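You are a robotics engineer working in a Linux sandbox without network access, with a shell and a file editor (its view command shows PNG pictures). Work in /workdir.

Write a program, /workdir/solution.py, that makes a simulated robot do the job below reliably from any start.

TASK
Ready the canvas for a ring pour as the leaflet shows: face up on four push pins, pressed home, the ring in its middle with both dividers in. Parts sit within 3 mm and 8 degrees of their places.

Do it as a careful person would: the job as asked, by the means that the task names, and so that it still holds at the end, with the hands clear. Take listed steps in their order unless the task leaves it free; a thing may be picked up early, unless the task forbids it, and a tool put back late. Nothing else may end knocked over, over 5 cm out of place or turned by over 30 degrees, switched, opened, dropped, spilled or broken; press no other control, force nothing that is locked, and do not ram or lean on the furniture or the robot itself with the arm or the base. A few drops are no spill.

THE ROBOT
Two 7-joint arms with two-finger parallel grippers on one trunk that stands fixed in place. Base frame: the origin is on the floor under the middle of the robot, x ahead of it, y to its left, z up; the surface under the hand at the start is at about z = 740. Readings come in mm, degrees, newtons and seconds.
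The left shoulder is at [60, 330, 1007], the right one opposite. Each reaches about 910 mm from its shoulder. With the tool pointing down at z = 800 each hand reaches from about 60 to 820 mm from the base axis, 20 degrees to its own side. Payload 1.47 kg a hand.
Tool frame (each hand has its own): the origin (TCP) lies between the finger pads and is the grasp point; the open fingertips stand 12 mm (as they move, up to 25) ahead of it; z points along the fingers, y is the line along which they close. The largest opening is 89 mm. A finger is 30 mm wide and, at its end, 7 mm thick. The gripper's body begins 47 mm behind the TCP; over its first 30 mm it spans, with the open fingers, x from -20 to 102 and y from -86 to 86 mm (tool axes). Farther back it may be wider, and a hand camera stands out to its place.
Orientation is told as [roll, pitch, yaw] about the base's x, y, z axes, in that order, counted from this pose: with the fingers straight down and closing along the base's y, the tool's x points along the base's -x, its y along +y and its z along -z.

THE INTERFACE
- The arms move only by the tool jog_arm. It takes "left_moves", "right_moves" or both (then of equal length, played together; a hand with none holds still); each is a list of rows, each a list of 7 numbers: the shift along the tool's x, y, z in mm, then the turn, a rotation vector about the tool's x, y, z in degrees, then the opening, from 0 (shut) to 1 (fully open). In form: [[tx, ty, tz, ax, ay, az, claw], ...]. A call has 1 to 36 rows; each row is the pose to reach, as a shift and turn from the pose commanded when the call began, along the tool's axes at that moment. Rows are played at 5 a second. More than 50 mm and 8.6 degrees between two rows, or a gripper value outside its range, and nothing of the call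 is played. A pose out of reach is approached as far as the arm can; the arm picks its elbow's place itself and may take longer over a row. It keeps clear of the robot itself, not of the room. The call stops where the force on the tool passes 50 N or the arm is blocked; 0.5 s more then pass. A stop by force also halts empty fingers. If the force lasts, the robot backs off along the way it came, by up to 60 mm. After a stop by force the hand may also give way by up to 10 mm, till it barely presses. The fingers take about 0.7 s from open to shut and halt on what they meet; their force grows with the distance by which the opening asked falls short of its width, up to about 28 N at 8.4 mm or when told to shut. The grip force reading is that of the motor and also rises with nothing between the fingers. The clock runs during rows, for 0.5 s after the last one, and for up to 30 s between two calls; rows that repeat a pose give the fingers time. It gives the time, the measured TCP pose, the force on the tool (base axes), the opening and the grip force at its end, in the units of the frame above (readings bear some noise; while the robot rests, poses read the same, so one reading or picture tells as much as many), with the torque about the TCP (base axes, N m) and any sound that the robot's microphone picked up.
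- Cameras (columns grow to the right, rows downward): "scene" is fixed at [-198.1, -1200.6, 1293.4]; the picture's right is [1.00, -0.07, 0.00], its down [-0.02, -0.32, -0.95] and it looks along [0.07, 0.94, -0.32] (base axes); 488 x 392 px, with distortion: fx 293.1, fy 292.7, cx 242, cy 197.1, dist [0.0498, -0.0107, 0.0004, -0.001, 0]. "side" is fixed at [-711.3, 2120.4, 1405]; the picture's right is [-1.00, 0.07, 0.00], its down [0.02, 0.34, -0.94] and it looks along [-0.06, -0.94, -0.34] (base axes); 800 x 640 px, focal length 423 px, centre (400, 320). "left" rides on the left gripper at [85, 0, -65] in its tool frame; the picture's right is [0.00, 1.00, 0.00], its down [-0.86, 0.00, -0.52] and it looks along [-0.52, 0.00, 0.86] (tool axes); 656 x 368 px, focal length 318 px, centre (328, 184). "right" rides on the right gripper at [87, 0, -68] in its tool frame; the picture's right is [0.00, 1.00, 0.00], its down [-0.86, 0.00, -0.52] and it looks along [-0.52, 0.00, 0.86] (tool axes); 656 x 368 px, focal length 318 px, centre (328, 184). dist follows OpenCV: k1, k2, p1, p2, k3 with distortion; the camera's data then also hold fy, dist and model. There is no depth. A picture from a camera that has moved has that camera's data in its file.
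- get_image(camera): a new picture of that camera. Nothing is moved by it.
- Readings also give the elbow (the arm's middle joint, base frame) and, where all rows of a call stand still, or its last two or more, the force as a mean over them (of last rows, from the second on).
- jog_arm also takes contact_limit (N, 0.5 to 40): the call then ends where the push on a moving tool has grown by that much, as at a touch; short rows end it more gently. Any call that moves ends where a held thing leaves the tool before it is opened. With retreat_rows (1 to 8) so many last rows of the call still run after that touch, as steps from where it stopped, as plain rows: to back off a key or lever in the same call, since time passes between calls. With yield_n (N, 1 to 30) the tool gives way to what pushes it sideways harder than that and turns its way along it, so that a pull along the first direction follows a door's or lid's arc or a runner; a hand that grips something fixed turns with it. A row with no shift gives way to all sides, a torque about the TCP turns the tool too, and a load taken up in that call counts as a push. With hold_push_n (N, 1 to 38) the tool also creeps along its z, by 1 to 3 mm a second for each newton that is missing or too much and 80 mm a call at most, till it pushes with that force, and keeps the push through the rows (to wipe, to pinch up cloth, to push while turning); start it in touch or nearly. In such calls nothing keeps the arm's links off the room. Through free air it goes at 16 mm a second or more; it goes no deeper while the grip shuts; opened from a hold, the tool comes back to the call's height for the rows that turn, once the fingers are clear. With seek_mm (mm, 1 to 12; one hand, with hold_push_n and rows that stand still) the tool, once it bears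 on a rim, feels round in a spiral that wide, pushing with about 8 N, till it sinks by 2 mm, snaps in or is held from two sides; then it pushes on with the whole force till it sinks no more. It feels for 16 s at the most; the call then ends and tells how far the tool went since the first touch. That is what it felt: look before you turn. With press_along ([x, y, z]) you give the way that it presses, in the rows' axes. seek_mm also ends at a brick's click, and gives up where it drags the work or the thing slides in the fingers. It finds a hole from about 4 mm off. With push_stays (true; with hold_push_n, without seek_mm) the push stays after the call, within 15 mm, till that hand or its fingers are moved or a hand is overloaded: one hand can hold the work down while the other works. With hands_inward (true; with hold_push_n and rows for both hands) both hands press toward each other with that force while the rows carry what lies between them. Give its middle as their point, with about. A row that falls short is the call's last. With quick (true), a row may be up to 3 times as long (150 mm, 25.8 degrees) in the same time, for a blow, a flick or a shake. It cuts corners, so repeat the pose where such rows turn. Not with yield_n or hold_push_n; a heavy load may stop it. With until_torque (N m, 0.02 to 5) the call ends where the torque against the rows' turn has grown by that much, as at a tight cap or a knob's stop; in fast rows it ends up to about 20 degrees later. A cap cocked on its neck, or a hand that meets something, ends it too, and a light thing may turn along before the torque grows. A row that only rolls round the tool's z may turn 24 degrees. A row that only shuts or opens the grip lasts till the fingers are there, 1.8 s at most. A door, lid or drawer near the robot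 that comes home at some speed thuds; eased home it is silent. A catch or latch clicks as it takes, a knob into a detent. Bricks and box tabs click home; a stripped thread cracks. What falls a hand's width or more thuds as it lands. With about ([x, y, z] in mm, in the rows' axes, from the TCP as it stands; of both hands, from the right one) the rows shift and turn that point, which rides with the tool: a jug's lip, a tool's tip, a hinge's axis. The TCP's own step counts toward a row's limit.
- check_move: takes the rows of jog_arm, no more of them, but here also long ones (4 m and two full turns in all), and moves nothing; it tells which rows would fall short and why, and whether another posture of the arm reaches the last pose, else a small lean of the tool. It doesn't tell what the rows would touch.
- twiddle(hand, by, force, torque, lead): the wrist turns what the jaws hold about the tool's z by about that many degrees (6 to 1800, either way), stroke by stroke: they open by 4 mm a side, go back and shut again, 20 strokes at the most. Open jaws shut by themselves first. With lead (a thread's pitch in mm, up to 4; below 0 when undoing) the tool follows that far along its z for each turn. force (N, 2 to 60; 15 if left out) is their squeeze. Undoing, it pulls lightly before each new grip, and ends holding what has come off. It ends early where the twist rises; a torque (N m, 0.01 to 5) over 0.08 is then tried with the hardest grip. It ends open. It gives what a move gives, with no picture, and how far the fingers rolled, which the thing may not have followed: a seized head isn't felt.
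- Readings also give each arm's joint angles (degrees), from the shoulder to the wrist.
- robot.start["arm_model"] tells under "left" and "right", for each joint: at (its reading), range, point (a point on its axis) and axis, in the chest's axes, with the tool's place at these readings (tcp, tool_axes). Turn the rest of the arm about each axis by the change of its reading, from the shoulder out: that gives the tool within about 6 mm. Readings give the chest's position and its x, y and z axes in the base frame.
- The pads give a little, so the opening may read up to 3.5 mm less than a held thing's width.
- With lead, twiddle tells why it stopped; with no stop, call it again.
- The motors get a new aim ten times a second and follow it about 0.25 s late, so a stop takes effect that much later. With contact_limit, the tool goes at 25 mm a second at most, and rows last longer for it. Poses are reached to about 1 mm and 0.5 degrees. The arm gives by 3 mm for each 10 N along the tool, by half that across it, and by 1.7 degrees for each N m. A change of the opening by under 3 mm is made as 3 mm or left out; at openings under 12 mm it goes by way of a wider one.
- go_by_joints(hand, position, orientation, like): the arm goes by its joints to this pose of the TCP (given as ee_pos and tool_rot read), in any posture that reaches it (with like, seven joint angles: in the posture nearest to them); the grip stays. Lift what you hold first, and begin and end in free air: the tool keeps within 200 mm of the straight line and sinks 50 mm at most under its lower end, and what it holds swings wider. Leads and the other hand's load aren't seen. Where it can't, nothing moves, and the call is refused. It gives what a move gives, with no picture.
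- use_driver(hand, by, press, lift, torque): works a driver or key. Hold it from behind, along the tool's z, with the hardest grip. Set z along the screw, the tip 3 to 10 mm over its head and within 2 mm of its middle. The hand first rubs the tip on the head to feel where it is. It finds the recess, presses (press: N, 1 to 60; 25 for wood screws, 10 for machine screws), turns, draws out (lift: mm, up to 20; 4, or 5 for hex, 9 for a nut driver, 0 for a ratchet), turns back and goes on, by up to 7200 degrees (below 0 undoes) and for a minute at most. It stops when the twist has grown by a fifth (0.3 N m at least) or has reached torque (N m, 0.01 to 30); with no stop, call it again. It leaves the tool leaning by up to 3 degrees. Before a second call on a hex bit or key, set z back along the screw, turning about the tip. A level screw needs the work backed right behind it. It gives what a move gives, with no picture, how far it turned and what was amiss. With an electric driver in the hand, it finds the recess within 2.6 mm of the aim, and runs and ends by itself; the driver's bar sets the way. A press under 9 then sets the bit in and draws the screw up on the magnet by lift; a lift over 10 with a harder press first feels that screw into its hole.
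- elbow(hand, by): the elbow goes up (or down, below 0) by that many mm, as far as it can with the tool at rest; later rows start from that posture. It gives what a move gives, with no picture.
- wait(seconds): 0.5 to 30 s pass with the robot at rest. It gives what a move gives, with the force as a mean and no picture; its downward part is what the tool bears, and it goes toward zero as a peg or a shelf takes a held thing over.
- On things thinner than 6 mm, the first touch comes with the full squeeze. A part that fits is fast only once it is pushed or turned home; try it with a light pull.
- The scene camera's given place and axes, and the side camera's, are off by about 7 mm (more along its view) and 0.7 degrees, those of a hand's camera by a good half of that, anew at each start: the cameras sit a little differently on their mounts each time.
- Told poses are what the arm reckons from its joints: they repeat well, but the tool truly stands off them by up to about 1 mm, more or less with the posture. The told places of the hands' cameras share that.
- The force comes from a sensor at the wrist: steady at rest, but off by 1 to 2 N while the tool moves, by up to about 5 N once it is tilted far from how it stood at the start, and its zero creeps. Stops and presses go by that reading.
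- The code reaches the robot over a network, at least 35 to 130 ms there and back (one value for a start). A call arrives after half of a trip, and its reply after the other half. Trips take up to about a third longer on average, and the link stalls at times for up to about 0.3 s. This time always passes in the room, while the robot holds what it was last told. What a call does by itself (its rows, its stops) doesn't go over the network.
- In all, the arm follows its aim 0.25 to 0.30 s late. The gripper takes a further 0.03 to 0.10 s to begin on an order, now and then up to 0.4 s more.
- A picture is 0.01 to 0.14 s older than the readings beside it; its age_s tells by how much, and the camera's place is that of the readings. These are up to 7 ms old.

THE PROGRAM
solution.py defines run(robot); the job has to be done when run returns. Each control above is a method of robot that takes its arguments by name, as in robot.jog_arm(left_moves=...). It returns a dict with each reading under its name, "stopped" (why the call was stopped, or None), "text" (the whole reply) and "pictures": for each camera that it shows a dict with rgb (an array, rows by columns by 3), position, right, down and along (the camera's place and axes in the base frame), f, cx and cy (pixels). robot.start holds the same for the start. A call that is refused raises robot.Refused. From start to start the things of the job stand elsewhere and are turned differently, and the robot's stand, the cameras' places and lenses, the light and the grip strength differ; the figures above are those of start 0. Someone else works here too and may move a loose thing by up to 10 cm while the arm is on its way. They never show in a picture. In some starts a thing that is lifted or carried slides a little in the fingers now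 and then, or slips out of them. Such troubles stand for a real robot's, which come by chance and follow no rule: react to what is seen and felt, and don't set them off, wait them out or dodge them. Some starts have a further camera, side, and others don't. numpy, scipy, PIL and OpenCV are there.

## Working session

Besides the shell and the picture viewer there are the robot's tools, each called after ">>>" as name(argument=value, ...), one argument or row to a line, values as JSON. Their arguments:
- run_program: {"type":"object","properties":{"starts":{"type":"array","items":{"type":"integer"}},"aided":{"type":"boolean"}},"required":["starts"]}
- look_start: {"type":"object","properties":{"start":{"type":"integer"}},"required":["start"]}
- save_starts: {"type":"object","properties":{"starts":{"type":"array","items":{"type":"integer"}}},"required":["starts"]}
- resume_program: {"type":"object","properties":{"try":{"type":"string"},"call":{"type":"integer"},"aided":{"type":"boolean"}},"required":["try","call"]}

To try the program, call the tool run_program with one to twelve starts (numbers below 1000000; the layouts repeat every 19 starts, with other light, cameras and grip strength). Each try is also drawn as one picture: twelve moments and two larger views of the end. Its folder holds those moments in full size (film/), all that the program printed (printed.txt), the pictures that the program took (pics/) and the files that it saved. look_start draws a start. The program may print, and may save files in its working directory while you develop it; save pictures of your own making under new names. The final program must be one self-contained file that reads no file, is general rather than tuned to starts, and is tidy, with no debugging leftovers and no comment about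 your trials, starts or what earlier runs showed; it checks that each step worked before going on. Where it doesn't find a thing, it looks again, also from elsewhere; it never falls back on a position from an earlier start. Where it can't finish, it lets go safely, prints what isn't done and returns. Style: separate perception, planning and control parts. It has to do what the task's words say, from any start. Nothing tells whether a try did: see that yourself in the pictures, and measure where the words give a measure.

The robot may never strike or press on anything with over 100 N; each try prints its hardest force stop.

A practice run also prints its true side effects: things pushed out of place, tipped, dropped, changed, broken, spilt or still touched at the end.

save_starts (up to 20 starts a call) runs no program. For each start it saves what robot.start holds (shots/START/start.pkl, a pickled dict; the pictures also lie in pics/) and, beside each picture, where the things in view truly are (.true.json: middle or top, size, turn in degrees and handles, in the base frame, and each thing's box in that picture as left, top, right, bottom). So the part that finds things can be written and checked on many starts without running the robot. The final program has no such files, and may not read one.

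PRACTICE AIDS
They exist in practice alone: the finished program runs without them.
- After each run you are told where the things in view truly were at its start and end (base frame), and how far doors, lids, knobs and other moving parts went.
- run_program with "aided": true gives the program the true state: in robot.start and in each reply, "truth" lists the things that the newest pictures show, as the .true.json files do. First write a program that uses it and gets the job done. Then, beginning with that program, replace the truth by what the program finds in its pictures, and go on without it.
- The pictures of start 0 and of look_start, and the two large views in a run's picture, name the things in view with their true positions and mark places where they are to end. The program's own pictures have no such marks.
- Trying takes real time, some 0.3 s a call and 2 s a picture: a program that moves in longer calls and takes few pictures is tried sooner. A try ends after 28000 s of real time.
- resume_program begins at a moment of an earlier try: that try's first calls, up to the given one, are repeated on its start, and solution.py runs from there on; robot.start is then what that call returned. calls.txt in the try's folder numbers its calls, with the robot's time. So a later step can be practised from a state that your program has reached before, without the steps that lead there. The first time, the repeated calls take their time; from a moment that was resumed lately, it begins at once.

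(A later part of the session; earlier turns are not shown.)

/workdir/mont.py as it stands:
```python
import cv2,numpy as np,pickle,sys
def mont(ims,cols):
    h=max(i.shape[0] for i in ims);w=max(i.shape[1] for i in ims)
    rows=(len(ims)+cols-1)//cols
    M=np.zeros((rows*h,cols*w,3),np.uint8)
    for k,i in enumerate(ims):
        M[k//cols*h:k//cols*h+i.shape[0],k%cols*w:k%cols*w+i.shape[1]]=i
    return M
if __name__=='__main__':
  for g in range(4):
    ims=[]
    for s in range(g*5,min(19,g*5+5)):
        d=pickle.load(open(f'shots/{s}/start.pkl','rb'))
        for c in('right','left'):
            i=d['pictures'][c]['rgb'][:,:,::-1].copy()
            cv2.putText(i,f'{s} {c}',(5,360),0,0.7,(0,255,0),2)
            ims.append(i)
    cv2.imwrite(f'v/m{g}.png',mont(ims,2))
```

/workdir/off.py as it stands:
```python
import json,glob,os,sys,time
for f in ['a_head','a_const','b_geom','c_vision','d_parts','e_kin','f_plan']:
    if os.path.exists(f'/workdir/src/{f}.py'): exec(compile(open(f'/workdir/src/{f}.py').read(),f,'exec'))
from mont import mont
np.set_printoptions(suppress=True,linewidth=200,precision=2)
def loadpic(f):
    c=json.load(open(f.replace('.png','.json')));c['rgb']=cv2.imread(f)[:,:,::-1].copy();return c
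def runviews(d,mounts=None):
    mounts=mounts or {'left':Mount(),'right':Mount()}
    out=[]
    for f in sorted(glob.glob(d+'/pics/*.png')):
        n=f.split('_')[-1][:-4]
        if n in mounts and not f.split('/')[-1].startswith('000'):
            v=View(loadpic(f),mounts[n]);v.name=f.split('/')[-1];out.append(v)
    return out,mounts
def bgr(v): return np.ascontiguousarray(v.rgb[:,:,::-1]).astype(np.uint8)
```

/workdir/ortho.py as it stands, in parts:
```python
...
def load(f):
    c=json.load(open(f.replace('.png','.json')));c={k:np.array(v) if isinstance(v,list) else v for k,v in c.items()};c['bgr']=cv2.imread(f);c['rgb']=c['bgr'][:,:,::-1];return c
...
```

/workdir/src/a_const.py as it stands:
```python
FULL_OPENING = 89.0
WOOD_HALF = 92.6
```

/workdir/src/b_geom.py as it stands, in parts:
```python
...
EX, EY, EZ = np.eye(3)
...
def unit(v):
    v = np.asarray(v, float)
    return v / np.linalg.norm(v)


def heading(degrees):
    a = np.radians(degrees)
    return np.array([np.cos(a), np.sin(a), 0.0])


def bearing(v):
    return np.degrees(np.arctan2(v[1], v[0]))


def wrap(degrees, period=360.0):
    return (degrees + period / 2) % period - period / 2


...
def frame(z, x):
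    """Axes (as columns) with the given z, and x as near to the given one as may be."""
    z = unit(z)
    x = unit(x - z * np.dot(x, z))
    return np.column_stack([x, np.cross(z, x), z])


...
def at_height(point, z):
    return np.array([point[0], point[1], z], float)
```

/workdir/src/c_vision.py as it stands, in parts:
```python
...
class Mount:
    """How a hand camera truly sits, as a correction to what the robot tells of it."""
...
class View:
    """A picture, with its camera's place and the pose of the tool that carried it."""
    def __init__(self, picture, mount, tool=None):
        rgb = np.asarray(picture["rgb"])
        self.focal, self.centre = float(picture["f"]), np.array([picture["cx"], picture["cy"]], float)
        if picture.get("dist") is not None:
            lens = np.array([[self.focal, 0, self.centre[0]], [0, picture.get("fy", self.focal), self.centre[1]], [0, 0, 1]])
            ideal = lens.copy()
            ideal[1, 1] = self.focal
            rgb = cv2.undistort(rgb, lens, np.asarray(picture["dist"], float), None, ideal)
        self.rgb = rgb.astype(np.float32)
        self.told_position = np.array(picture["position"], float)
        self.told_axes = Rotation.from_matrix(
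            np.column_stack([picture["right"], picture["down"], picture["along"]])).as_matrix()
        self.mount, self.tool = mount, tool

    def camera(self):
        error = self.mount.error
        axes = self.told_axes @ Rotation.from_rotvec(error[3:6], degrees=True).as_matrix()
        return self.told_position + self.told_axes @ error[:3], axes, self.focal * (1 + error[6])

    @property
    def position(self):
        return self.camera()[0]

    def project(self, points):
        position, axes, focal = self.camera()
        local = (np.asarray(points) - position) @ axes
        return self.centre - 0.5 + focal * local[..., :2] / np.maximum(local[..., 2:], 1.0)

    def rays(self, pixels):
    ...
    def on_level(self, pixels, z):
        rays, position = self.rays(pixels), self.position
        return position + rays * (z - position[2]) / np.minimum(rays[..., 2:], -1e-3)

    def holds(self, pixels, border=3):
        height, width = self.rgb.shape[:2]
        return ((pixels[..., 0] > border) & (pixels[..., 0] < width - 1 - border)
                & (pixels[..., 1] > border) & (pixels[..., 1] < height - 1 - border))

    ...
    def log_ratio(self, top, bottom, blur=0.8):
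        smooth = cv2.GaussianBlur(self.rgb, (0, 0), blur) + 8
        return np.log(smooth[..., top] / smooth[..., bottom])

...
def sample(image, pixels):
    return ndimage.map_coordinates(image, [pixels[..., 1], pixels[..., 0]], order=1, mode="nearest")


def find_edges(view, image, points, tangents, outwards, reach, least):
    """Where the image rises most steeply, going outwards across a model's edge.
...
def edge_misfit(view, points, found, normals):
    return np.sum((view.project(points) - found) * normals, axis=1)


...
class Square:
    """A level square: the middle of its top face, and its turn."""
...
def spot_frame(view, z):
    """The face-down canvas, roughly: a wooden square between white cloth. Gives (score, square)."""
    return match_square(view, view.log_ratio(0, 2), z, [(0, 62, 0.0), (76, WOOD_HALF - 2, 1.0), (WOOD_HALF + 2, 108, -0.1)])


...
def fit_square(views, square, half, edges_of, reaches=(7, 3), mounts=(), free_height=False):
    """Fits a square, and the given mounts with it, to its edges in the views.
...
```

```bash
cd /workdir; cat >> src/a_const.py <<'E'
PIN_PROFILE = np.array([[-20.3, 8.0], [-17.2, 8.0], [-15.0, 5.6], [-4.0, 5.6], [-1.6, 9.5], [1.6, 9.5]])
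PIN_TIP = 11.6
E
cat > src/d_parts.py <<'E'
# ======================================================================================
# Perception: push pins
# ======================================================================================

class Pin:
    """A push pin: the middle of its wide flange, and the way that its needle points."""

    def __init__(self, flange, axis):
        self.flange, self.axis = np.array(flange, float), unit(axis)
        self.support = 0.0

    @classmethod
    def lying(cls, middle, yaw, floor):
        axis = heading(yaw) + EZ * np.tan(np.radians(4.6))
        return cls(at_height(middle + 9.3 * heading(yaw), floor + PIN_PROFILE[-1, 1]), axis)

    def along(self, distance):
        return self.flange + distance * self.axis

    @property
    def middle(self):
        return self.along(PIN_PROFILE[[0, -1], 0].mean())

    @property
    def tip(self):
        return self.along(PIN_TIP)

    @property
    def axes(self):
        return frame(self.axis, EX if abs(self.axis[2]) > 0.7 else EZ)

    def carried(self, old, new):
        """The pin after the pose that it is fixed in has gone from old to new."""
        spin = new[1] @ old[1].T
        return Pin(new[0] + spin @ (self.flange - old[0]), spin @ self.axis)

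    def rims(self, count=40):
        angles = np.linspace(0, 2 * np.pi, count, endpoint=False)
        spokes = np.column_stack([np.cos(angles), np.sin(angles), 0 * angles]) @ self.axes.T
        return np.array([self.along(h) + r * spokes for h, r in PIN_PROFILE]), spokes

    def outline(self, eye):
        """Points of the body's outline as seen from eye, with tangents and outward directions."""
        rims, spokes = self.rims()
        points, tangents, cores = [], [], []
        for k, core in ((0, 0), (1, 0), (4, 4), (5, 4)):
            points.append(rims[k])
            tangents.append(np.cross(self.axis, spokes))
            cores.append(np.tile(self.along(PIN_PROFILE[core:core + 2, 0].mean()), (len(spokes), 1)))
        beside = unit(np.cross(self.axis, self.flange - eye))
        for k, count in ((0, 2), (2, 7), (4, 2)):
            for h in np.linspace(PIN_PROFILE[k, 0], PIN_PROFILE[k + 1, 0], count + 2)[1:-1]:
                points.append(self.along(h) + PIN_PROFILE[k, 1] * np.array([beside, -beside]))
                tangents.append([self.axis] * 2)
                cores.append([self.along(h)] * 2)
        points, tangents, cores = (np.concatenate(part) for part in (points, tangents, cores))
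        rays = (points - eye) / np.linalg.norm(points - eye, axis=1, keepdims=True)
        outwards = np.cross(rays, tangents)
        strength = np.linalg.norm(outwards, axis=1)
        outwards *= (np.sign(np.sum(outwards * (points - cores), 1)) / (strength + 1e-9))[:, None]
        probes = (points + 0.15 * outwards - self.flange)[:, None] + rays[:, None] * np.arange(-28, 28, 0.4)[:, None]
        heights = probes @ self.axis
        radii = np.sqrt(np.maximum(np.sum(probes ** 2, -1) - heights ** 2, 0))
        free = ~np.any(radii < np.interp(heights, *PIN_PROFILE.T, left=-1, right=-1), axis=1) & (strength > 0.4)
        return points[free], tangents[free], outwards[free]

    def shadow(self, view, shape, origin=(0, 0)):
        """The pixels that the body covers."""
        rims = np.round((view.project(self.rims(20)[0]) - origin) * 8).astype(np.int32)
        mask = np.zeros(shape, np.uint8)
        for near, far in zip(rims, rims[1:]):
            cv2.fillConvexPoly(mask, cv2.convexHull(np.concatenate([near, far])), 1, shift=3)
        return mask


def redness(view):
    """About 1 on a push pin and 0 elsewhere."""
    if "red" not in view.maps:
        strong = np.clip((view.log_ratio(0, 1, 0.6) - 0.55) / 0.4, 0, 1)
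        view.maps["red"] = strong * (view.log_ratio(2, 1, 1.2) < 0.16) * (view.rgb[..., 0] > 35)
    return view.maps["red"]


def pin_edges(view, pin, reach):
    points, tangents, outwards = pin.outline(view.position)
    red = redness(view)
    found, normals, good = find_edges(view, -red, points, tangents, outwards, reach, 0.12)
    steps = np.arange(-2.5, 2.51, 0.25)
    colours = np.stack([sample(view.rgb[..., c], found[:, None] + normals[:, None] * steps[:, None]) for c in range(3)], -1)
    change = colours[:, -1] - colours[:, 0]
    share = np.sum((colours - colours[:, :1]) * change[:, None], -1) / (np.sum(change ** 2, -1)[:, None] + 1e-6)
    found = found + normals * (2.625 - 0.25 * np.clip(share, 0, 1).sum(1))[:, None]
    good &= ~view.on_finger(found + 2.5 * normals)
    return points, found, normals, good


def fit_pin(views, pin, reaches=(5, 3, 2, 2), floor=None, trust=0.02):
    """Fits a pin to its outline in the views; floor is the level that it lies on, if known."""
    first = pin
    for reach in reaches:
        edges = [pin_edges(view, pin, reach) for view in views]
        begin = pin

        def moved(x):
            spin = Rotation.from_rotvec(begin.axes[:, :2] @ x[3:5], degrees=True).as_matrix()
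            return Pin(begin.flange + x[:3], spin @ begin.axis), spin

        def misfit(x):
            trial, spin = moved(x)
            parts = [(edge_misfit(view, (points - begin.flange) @ spin.T + trial.flange, found, normals) + x[5])[good]
                     for view, (points, found, normals, good) in zip(views, edges)]
            parts += [trust * (trial.flange - first.flange), trust * 30 * (trial.axis - first.axis), [2 * x[5]]]
            if floor is not None:
                parts += [[1.5 * (trial.flange[2] - floor - PIN_PROFILE[-1, 1]), 4 * (trial.axis[2] - 0.08)]]
            return np.concatenate(parts)

        x = least_squares(misfit, np.zeros(6), loss="cauchy", f_scale=0.7, max_nfev=15).x
        pin = moved(x)[0]
        errors = misfit(x)[:sum(edge[3].sum() for edge in edges)]
    pin.support = np.sum(np.exp(-(errors / 0.8) ** 2)) / max(1, sum(len(edge[3]) for edge in edges))
    pin.seen = int(np.sum(np.abs(errors) < 0.8))
    pin.x5 = x[5]
    return pin


def match_pin(view, pin, reach, red=None):
    """Slides a pin across the view by up to reach pixels, onto the red. Gives (score, pin)."""
    red = redness(view) if red is None else red
    spot = view.project(pin.middle)
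    size = int(18 * view.focal / np.linalg.norm(pin.middle - view.position) * 1.5) + 4
    corner = np.round(spot).astype(int) - size
    body = pin.shadow(view, (2 * size + 1,) * 2, corner).astype(np.float32)
    halo = cv2.dilate(body, np.ones((2 * (size // 10) + 3,) * 2)) - body
    pad = size + reach
    window = cv2.warpAffine(red.astype(np.float32), np.float32([[1, 0, reach - corner[0]], [0, 1, reach - corner[1]]]),
                            (2 * pad + 1,) * 2)
    score = cv2.matchTemplate(window, (body - 0.7 * halo) / body.sum(), cv2.TM_CCORR)
    i, j = np.unravel_index(np.argmax(score), score.shape)
    ray = view.rays(spot + [j - reach, i - reach])
    middle = view.position + ray * np.linalg.norm(pin.middle - view.position)
    return float(score[i, j]), Pin(pin.flange + middle - pin.middle, pin.axis)


def spot_pins(view, floor):
    """The middles of the pins that lie on a level, roughly."""
    red, spots = redness(view).copy(), []
    while len(spots) < 8:
        depth = cv2.distanceTransform((red > 0.5).astype(np.uint8), cv2.DIST_L2, 3)
        pixel = np.array(np.unravel_index(np.argmax(depth), depth.shape)[::-1], float)
        middle = view.on_level(pixel, floor + 9)
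        scale = view.focal / np.linalg.norm(middle - view.position)
        if depth.max() < max(3.3 * scale, 1.5):
            break
        score, pin = max((match_pin(view, Pin.lying(middle, yaw, floor), int(12 * scale) + 1, red)
                          for yaw in range(0, 360, 30)), key=lambda match: match[0])
        red[cv2.dilate(pin.shadow(view, red.shape), np.ones((3, 3))) > 0] = 0
        cv2.circle(red, tuple(int(v) for v in pixel), 2, 0, -1)
        if score > 0.55:
            spots.append(view.on_level(view.project(pin.middle), floor + 9))
    return spots


def measure_lying_pin(views, middle, floor):
    """The pose of the pin that lies at about that place."""
    view = views[0]
    reach = int(6 * view.focal / np.linalg.norm(middle - view.position)) + 1
    matches = sorted((match_pin(view, Pin.lying(middle, yaw, floor), reach) for yaw in range(0, 360, 15)),
                     key=lambda match: -match[0])
    best = matches[0][1]
    other_way = next(pin for _, pin in matches if pin.axis @ best.axis < -0.7)
    return max((fit_pin(views, pin, floor=floor) for pin in (best, other_way)), key=lambda pin: pin.support)


E
python3 - <<'E'
import re
s=open('/workdir/src/c_vision.py').read()
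s=s.replace("self.mount, self.tool = mount, tool\n","self.mount, self.tool, self.maps = mount, tool, {}\n")
s=s.replace('''    @property
    def grey(self):''','''    def on_finger(self, pixels):
        """Whether pixels are as dark as the grippers' fingers."""
        return sample(self.grey, pixels) < 0.33 * np.median(self.grey)

    @property
    def grey(self):''')
open('/workdir/src/c_vision.py','w').write(s)
E
cat >> off.py <<'E'
def calib(V,k0=2,n=5):
    sq=max((spot_frame(v,764) for v in V[:2]),key=lambda m:m[0])[1];out={}
    for nm,vs in (('left',V[k0:k0+n]),('right',V[k0+n:k0+2*n])):
        out[nm],sh=fit_square(vs,sq,WOOD_HALF,frame_edges,(9,4,3),[vs[0].mount],True)
    return out
def drawpin(v,pin,sc=5,size=45):
    c=np.round(v.project(pin.middle)).astype(int)-size
    im=cv2.warpAffine(bgr(v),np.float32([[sc,0,-sc*c[0]],[0,sc,-sc*c[1]]]),(2*size*sc,2*size*sc),flags=cv2.INTER_CUBIC)
    pts,f,n,g=pin_edges(v,pin,2)
    for p in v.project(pts): cv2.circle(im,tuple(np.round((p-c)*sc).astype(int)),1,(0,255,0),-1)
    for p in f[g]: cv2.circle(im,tuple(np.round((p-c)*sc).astype(int)),1,(255,255,0),-1)
    cv2.circle(im,tuple(np.round((v.project(pin.tip)-c)*sc).astype(int)),3,(0,255,255),1)
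    return im
E
cat > t2.py <<'E'
exec(open('off.py').read())
ims=[];data=[]
for s in (0,1,11,14):
    V,M=runviews(f'runs/005_start{s}');sq=calib(V);fl=sq['left'].centre[2]-18
    print(s,sq['left'].centre,sq['right'].centre,[np.round(p[:2]) for p in spot_pins(V[0],fl)],[np.round(p[:2]) for p in spot_pins(V[1],fl)])
    for k in range(4):
        vs=V[12+2*k:14+2*k];t=time.time()
        c=vs[0].on_level(vs[0].centre,fl+9)
        m=min(spot_pins(vs[0],fl),key=lambda p:np.linalg.norm(p-c))
        p=measure_lying_pin(vs,m,fl);t=time.time()-t
        one=[measure_lying_pin([v],m,fl) for v in vs]
        print('  ',p.along(-4.3),round(bearing(p.axis),1),round(np.degrees(np.arcsin(p.axis[2])),1),'sup %.2f'%p.support,'x5 %.2f'%p.x5,'t %.1f'%t,[(o.flange-p.flange,round(wrap(bearing(o.axis)-bearing(p.axis)),1),round(o.support,2)) for o in one])
        ims.append(drawpin(vs[0],p,4,40));data+=[(v,o) for v,o in zip(vs,one)]
cv2.imwrite('v/a.png',mont(ims,4))
E
python3 t2.py
```

```text
0 [422.04 -10.05 764.2 ] [421.97 -11.43 763.82] [array([492., 268.]), array([327., 216.]), array([391., 351.]), array([489., 213.])] [array([488., 213.]), array([329., 214.])]
   [330.12 210.65 755.16] -60.5 4.3 sup 0.80 x5 -0.37 t 0.3 [(array([-0.01, -0.2 ,  0.43]), np.float64(0.0), np.float64(0.85)), (array([ 0.15, -0.  ,  0.28]), np.float64(-0.1), np.float64(0.75))]
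   [493.73 263.86 754.78] -67.2 4.0 sup 0.74 x5 -0.38 t 0.2 [(array([ 0.06, -0.33,  0.75]), np.float64(0.2), np.float64(0.87)), (array([0.1 , 0.2 , 0.57]), np.float64(-2.4), np.float64(0.61))]
   [483.46 210.9  755.67] -143.0 6.2 sup 0.75 x5 -0.54 t 0.3 [(array([-0.09, -0.  , -0.36]), np.float64(-0.6), np.float64(0.78)), (array([-0.38,  0.  , -0.45]), np.float64(0.3), np.float64(0.8))]
   [390.06 345.07 754.77] -85.2 3.5 sup 0.85 x5 -0.36 t 0.2 [(array([-0.02, -0.3 ,  0.82]), np.float64(0.0), np.float64(0.87)), (array([ 0.26, -0.05,  0.6 ]), np.float64(-0.3), np.float64(0.88))]
1 [472.    90.4  764.01] [471.27  89.69 764.62] [array([280., 156.]), array([470., -36.])] [array([278., 150.]), array([473., -37.])]
   [283.18 155.34 749.3 ] 32.1 16.9 sup 0.58 x5 -0.04 t 0.2 [(array([-0.11, -1.45,  4.9 ]), np.float64(1.4), np.float64(0.78)), (array([ 1.88, -0.23,  5.07]), np.float64(-0.6), np.float64(0.83))]
   [318.85 229.6  753.78] -4.7 4.1 sup 0.80 x5 -0.20 t 0.2 [(array([ 0.01, -0.48,  1.39]), np.float64(0.1), np.float64(0.92)), (array([ 0.64, -0.06,  1.58]), np.float64(-0.1), np.float64(0.76))]
   [470.71 -39.88 753.98] -134.4 4.0 sup 0.77 x5 -0.24 t 0.2 [(array([-0.24, -2.58,  6.93]), np.float64(0.5), np.float64(0.85)), (array([ 0.47, -0.1 ,  1.2 ]), np.float64(0.2), np.float64(0.87))]
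   [381.64 414.8  754.97] 96.7 9.8 sup 0.79 x5 -0.37 t 0.2 [(array([-0.25,  0.31, -0.3 ]), np.float64(1.2), np.float64(0.74)), (array([ 0.13, -0.  , -0.23]), np.float64(-0.8), np.float64(0.9))]
11 [ 463.16 -163.14  764.4 ] [ 463.68 -163.08  764.54] [array([318., -31.]), array([401., -13.]), array([468., -22.])] [array([502.,  70.]), array([402.,  -9.]), array([470., -20.])]
   [317.14 -36.1  755.74] -111.3 3.7 sup 0.78 x5 -0.45 t 0.2 [(array([ 0.05, -0.04,  0.04]), np.float64(-0.0), np.float64(0.81)), (array([-0.16,  0.15, -0.06]), np.float64(-0.3), np.float64(0.83))]
   [400.97 -14.65 753.39] -86.8 2.6 sup 0.62 x5 -0.38 t 0.3 [(array([-0.  , -1.12,  2.56]), np.float64(0.2), np.float64(0.84)), (array([-1.4 , -0.22,  2.28]), np.float64(-0.8), np.float64(0.88))]
   [469.66 -16.96 755.57] 74.2 -0.4 sup 0.57 x5 -0.47 t 0.3 [(array([  0.77,   6.16, -11.05]), np.float64(-1.6), np.float64(0.76)), (array([ 0.23, -0.03,  0.31]), np.float64(0.9), np.float64(0.73))]
   [505.24  67.6  754.19] -3.7 3.6 sup 0.40 x5 -0.27 t 0.3 [(array([-0.39,  0.22,  1.39]), np.float64(1.2), np.float64(0.82)), (array([ 1.  , -0.28,  1.39]), np.float64(2.3), np.float64(0.46))]
14 [468.35 -74.65 764.16] [467.53 -73.35 764.46] [array([503., 141.]), array([357.,  87.]), array([325., 149.]), array([396., 190.])] [array([395., 193.]), array([502., 143.])]
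   [320.16 145.67 754.95] -156.0 6.6 sup 0.62 x5 -0.53 t 0.3 [(array([-0.1 , -0.4 ,  0.23]), np.float64(-0.6), np.float64(0.68)), (array([-0.63, -0.3 ,  0.19]), np.float64(1.9), np.float64(0.71))]
   [395.14 195.55 754.86] 93.3 6.3 sup 0.61 x5 -0.28 t 0.2 [(array([-0.27,  0.09,  0.13]), np.float64(0.5), np.float64(0.45)), (array([0.23, 0.04, 0.25]), np.float64(0.1), np.float64(0.75))]
   [354.31  90.11 754.12] 150.4 4.0 sup 0.72 x5 -0.08 t 0.2 [(array([-0.09, -0.51,  1.22]), np.float64(-0.3), np.float64(0.93)), (array([-3.56,  0.63, -6.19]), np.float64(-1.1), np.float64(0.8))]
   [506.87 145.64 755.09] 46.3 9.4 sup 0.42 x5 -0.10 t 0.3 [(array([-0.05,  0.24, -0.23]), np.float64(-0.1), np.float64(0.79)), (array([ 0.16, -0.24, -0.01]), np.float64(1.2), np.float64(0.35))]
```

View /workdir/v/a.png

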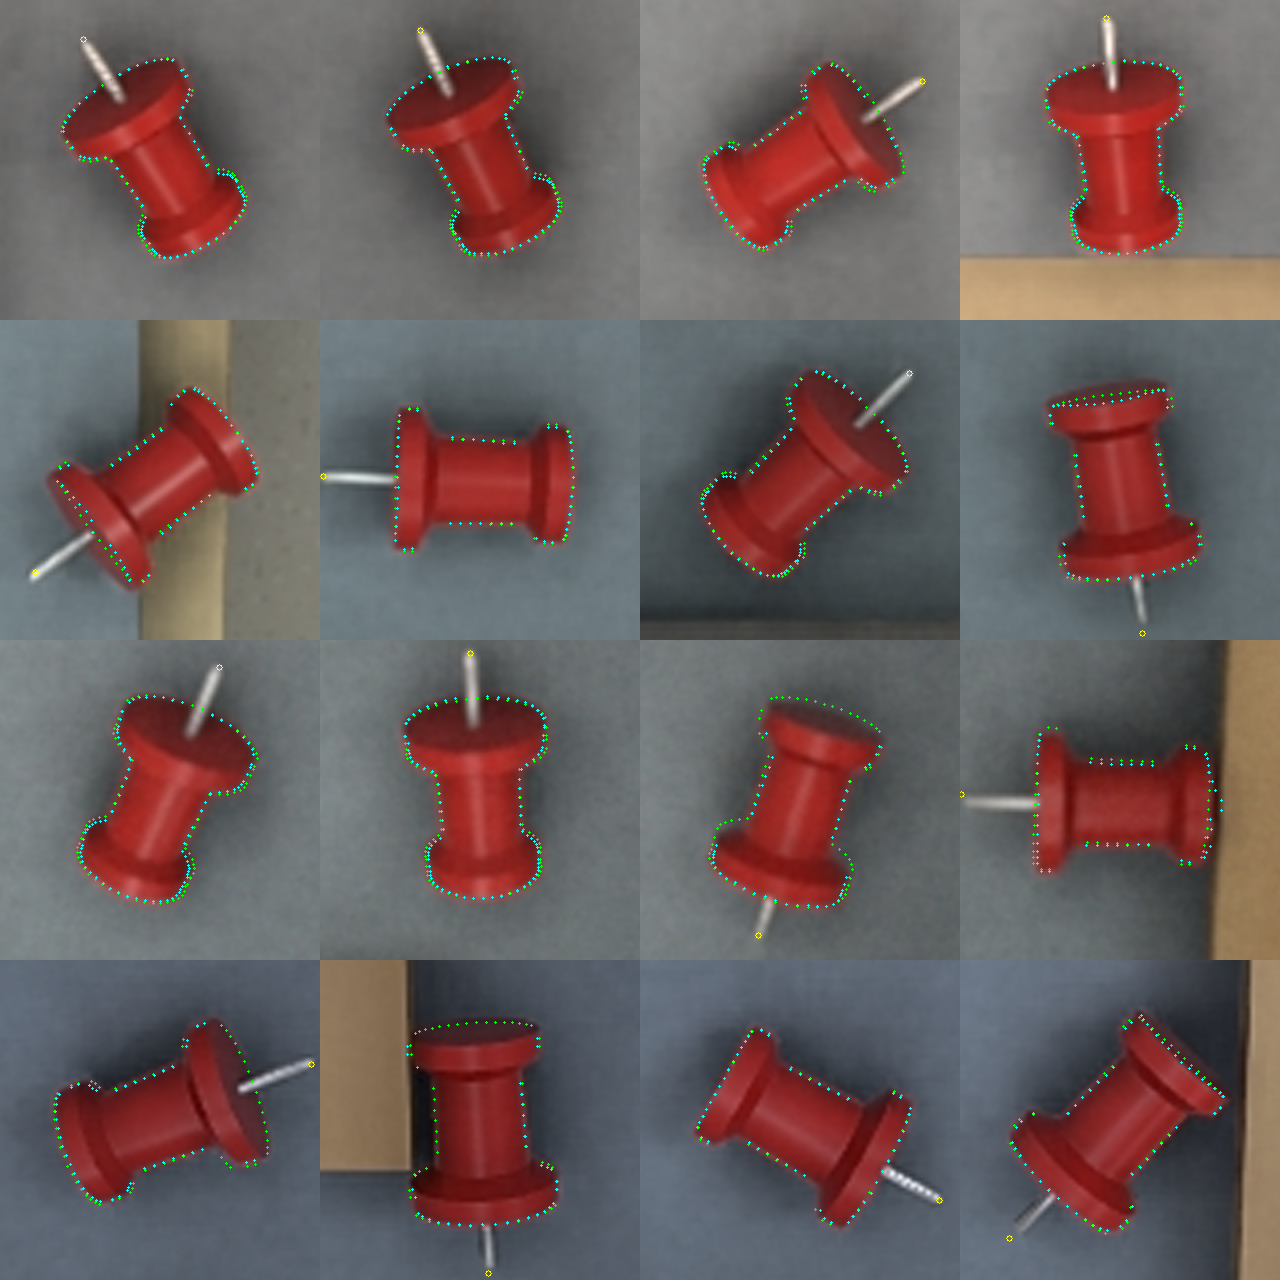

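```bash
cd /workdir; cat > t3.py <<'E'
exec(open('off.py').read())
import pickle
def lr(c): c=np.array(c,float)+8; return np.stack([np.log(c[...,0]/c[...,1]),np.log(c[...,2]/c[...,1])],-1)
for s in range(19):
    d=pickle.load(open(f'shots/{s}/start.pkl','rb'))
    for n in ('left','right'):
        v=View(d['pictures'][n],Mount());th=json.load(open(f'shots/{s}/pics/000_{n}.true.json'))['things']
        sc,sq=spot_frame(v,764)
        if sc<0.7: continue
        def col(P):
            px=v.project(P);px=px[v.holds(px)];return np.median(np.stack([sample(v.rgb[...,c],px) for c in range(3)],-1),0)
        W=col(Square(sq.centre-[0,0,17],sq.yaw).outline(30)[0]);wood=col(sq.outline(83)[0]);board=col(sq.outline(128)[0]-[0,0,18])
        o=f'{s:2d}{n[0]} W{W.astype(int)} wood{lr(wood)-lr(W)} brd{lr(board)-lr(W)} {board.mean()/W.mean():.2f}'
        for nm,key in (('push pin',lambda x:x[:,0]),('pink divider',lambda x:x[:,0]+x[:,1]),('teal divider',lambda x:-x[:,0])):
            for t in th:
                if t['name']==nm and 'box' in t and t['box'][0]>0 and t['box'][1]>0 and t['box'][2]<655:
                    x0,y0,x1,y1=t['box'];x=lr(v.rgb[y0:y1,x0:x1].reshape(-1,3))-lr(W);k=key(x);x=x[k>np.percentile(k,80)]
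                    o+=f' {nm[:4]}{np.median(x,0)}';break
        print(o)
E
python3 t3.py
```

```text
 0l W[250 226 197] wood[ 0.15 -0.23] brd[-0.09  0.12] 0.68 push[1.01 0.04]
 0r W[216 196 172] wood[ 0.16 -0.25] brd[-0.09  0.13] 0.72 push[1.18 0.01] pink[0.54 0.17] teal[-0.62  0.06]
 1l W[203 204 187] wood[ 0.15 -0.26] brd[-0.11  0.12] 0.66 push[1.04 0.05] pink[0.64 0.24]
 1r W[232 215 193] wood[ 0.14 -0.26] brd[-0.1   0.13] 0.66 push[1.15 0.02] pink[0.47 0.19] teal[-0.49  0.06]
 2l W[185 184 170] wood[ 0.15 -0.28] brd[-0.1   0.12] 0.65 push[1.05 0.05] pink[0.65 0.25] teal[-0.92  0.07]
 2r W[180 182 173] wood[ 0.16 -0.26] brd[-0.1   0.13] 0.64 push[1.17 0.05] pink[0.53 0.2 ] teal[-0.66  0.06]
 3r W[183 174 157] wood[ 0.17 -0.26] brd[-0.09  0.12] 0.68 pink[0.59 0.2 ] teal[-0.77  0.05]
 4l W[191 187 174] wood[ 0.15 -0.26] brd[-0.11  0.12] 0.66 push[1.14 0.03] pink[0.65 0.26]
 4r W[191 192 180] wood[ 0.16 -0.24] brd[-0.11  0.13] 0.65 push[1.09 0.03] pink[0.53 0.18] teal[-0.66  0.06]
 5l W[190 183 169] wood[ 0.15 -0.25] brd[-0.11  0.13] 0.65 push[1.14 0.02] pink[0.66 0.26]
 5r W[234 221 203] wood[ 0.15 -0.25] brd[-0.1   0.12] 0.65 push[1.13 0.01] pink[0.43 0.17] teal[-0.45  0.05]
 6l W[200 191 172] wood[ 0.16 -0.28] brd[-0.11  0.12] 0.64 push[1.11 0.04]
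 6r W[200 194 178] wood[ 0.15 -0.29] brd[-0.1   0.12] 0.64 push[1.04 0.06] pink[0.56 0.2 ] teal[-0.72  0.07]
 7l W[208 201 179] wood[ 0.16 -0.27] brd[-0.11  0.11] 0.66 push[1.16 0.  ]
 7r W[222 206 182] wood[ 0.16 -0.26] brd[-0.1   0.12] 0.68 push[1.2  0.02] pink[0.51 0.2 ] teal[-0.65  0.07]
 8r W[208 210 197] wood[ 0.13 -0.24] brd[-0.1   0.12] 0.68 pink[0.53 0.2 ] teal[-0.64  0.06]
 9r W[212 197 171] wood[ 0.14 -0.24] brd[-0.1   0.13] 0.65 push[1.13 0.01] pink[0.53 0.19] teal[-0.68  0.06]
10l W[227 217 197] wood[ 0.15 -0.24] brd[-0.09  0.11] 0.72 push[1.13 0.04]
10r W[238 209 182] wood[ 0.14 -0.23] brd[-0.08  0.11] 0.72 pink[0.48 0.17] teal[-0.45  0.06]
11l W[210 201 178] wood[ 0.13 -0.22] brd[-0.1   0.12] 0.73 push[1.16 0.03]
11r W[182 170 150] wood[ 0.15 -0.26] brd[-0.09  0.12] 0.71 push[1.2  0.04] pink[0.48 0.19] teal[-0.6   0.06]
12l W[185 182 172] wood[ 0.16 -0.24] brd[-0.11  0.12] 0.74 push[1.02 0.05]
13l W[203 198 182] wood[ 0.16 -0.29] brd[-0.1   0.12] 0.63 push[1.15 0.03]
13r W[199 186 168] wood[ 0.16 -0.25] brd[-0.12  0.12] 0.69 push[1.21 0.03] pink[0.52 0.18] teal[-0.66  0.06]
14l W[159 157 154] wood[ 0.14 -0.26] brd[-0.11  0.13] 0.68 push[1.19 0.02]
15r W[207 194 172] wood[ 0.14 -0.25] brd[-0.09  0.12] 0.67 push[1.04 0.03] pink[0.48 0.17] teal[-0.51  0.05]
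16l W[171 168 156] wood[ 0.15 -0.28] brd[-0.11  0.13] 0.70 push[1.21 0.03]
16r W[176 172 165] wood[ 0.16 -0.27] brd[-0.1   0.13] 0.71 push[0.98 0.07] pink[0.53 0.16] teal[-0.5   0.05]
17l W[195 180 152] wood[ 0.15 -0.25] brd[-0.1   0.13] 0.67
17r W[182 159 128] wood[ 0.16 -0.22] brd[-0.1   0.12] 0.69 pink[0.42 0.13] teal[-0.42  0.04]
18l W[252 238 216] wood[ 0.14 -0.23] brd[-0.09  0.11] 0.68 push[1.02 0.03] pink[0.64 0.24]
18r W[236 235 225] wood[ 0.14 -0.23] brd[-0.09  0.1 ] 0.67 push[1.03 0.04] pink[0.51 0.15] teal[-0.59  0.05]
```

```bash
cd /workdir && ls && ls src && wc -l src/* && cat src/a_head.py src/a_const.py src/b_geom.py
```

```text
crop.py
e1.py
e2.py
e3.py
kin.py
lib0.py
mk.sh
mont.py
mp.py
off.py
ortho.py
pics
runs
shots
solution.py
src
start0
t1.py
t2.py
t3.py
tab.py
v
a_const.py
a_head.py
b_geom.py
c_vision.py
d_parts.py
e_kin.py
g_arm.py
z_trace.py
    4 src/a_const.py
   12 src/a_head.py
   53 src/b_geom.py
  201 src/c_vision.py
  173 src/d_parts.py
   78 src/e_kin.py
  136 src/g_arm.py
    6 src/z_trace.py
  663 total
"""Ready a canvas for a ring pour.

One hand picks each lying push pin and passes it to the other, which presses it into a corner of
the frame. The hands then turn the canvas over between them, the ring goes into the middle, and
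the pink and the teal divider go into the ring. All lengths are mm, in the robot's base frame.
"""
import cv2
import numpy as np
from scipy import ndimage
from scipy.optimize import least_squares
from scipy.spatial.transform import Rotation

FULL_OPENING = 89.0
WOOD_HALF = 92.6
PIN_PROFILE = np.array([[-20.3, 8.0], [-17.2, 8.0], [-15.0, 5.6], [-4.0, 5.6], [-1.6, 9.5], [1.6, 9.5]])
PIN_TIP = 11.6
# ======================================================================================
# Geometry
# ======================================================================================

EX, EY, EZ = np.eye(3)
TOOL_DOWN = np.diag([-1.0, 1.0, -1.0])


class Failure(Exception):
    """A step that cannot be completed."""


def unit(v):
    v = np.asarray(v, float)
    return v / np.linalg.norm(v)


def heading(degrees):
    a = np.radians(degrees)
    return np.array([np.cos(a), np.sin(a), 0.0])


def bearing(v):
    return np.degrees(np.arctan2(v[1], v[0]))


def wrap(degrees, period=360.0):
    return (degrees + period / 2) % period - period / 2


def turn(axis, degrees):
    return Rotation.from_rotvec(unit(axis) * np.radians(degrees)).as_matrix()


def rotvec(matrix):
    return Rotation.from_matrix(matrix).as_rotvec(degrees=True)


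def frame(z, x):
    """Axes (as columns) with the given z, and x as near to the given one as may be."""
    z = unit(z)
    x = unit(x - z * np.dot(x, z))
    return np.column_stack([x, np.cross(z, x), z])


def tool_axes(yaw, pitch=0.0, roll=0.0):
    return Rotation.from_euler("xyz", [roll, pitch, yaw], degrees=True).as_matrix() @ TOOL_DOWN


def at_height(point, z):
    return np.array([point[0], point[1], z], float)
```

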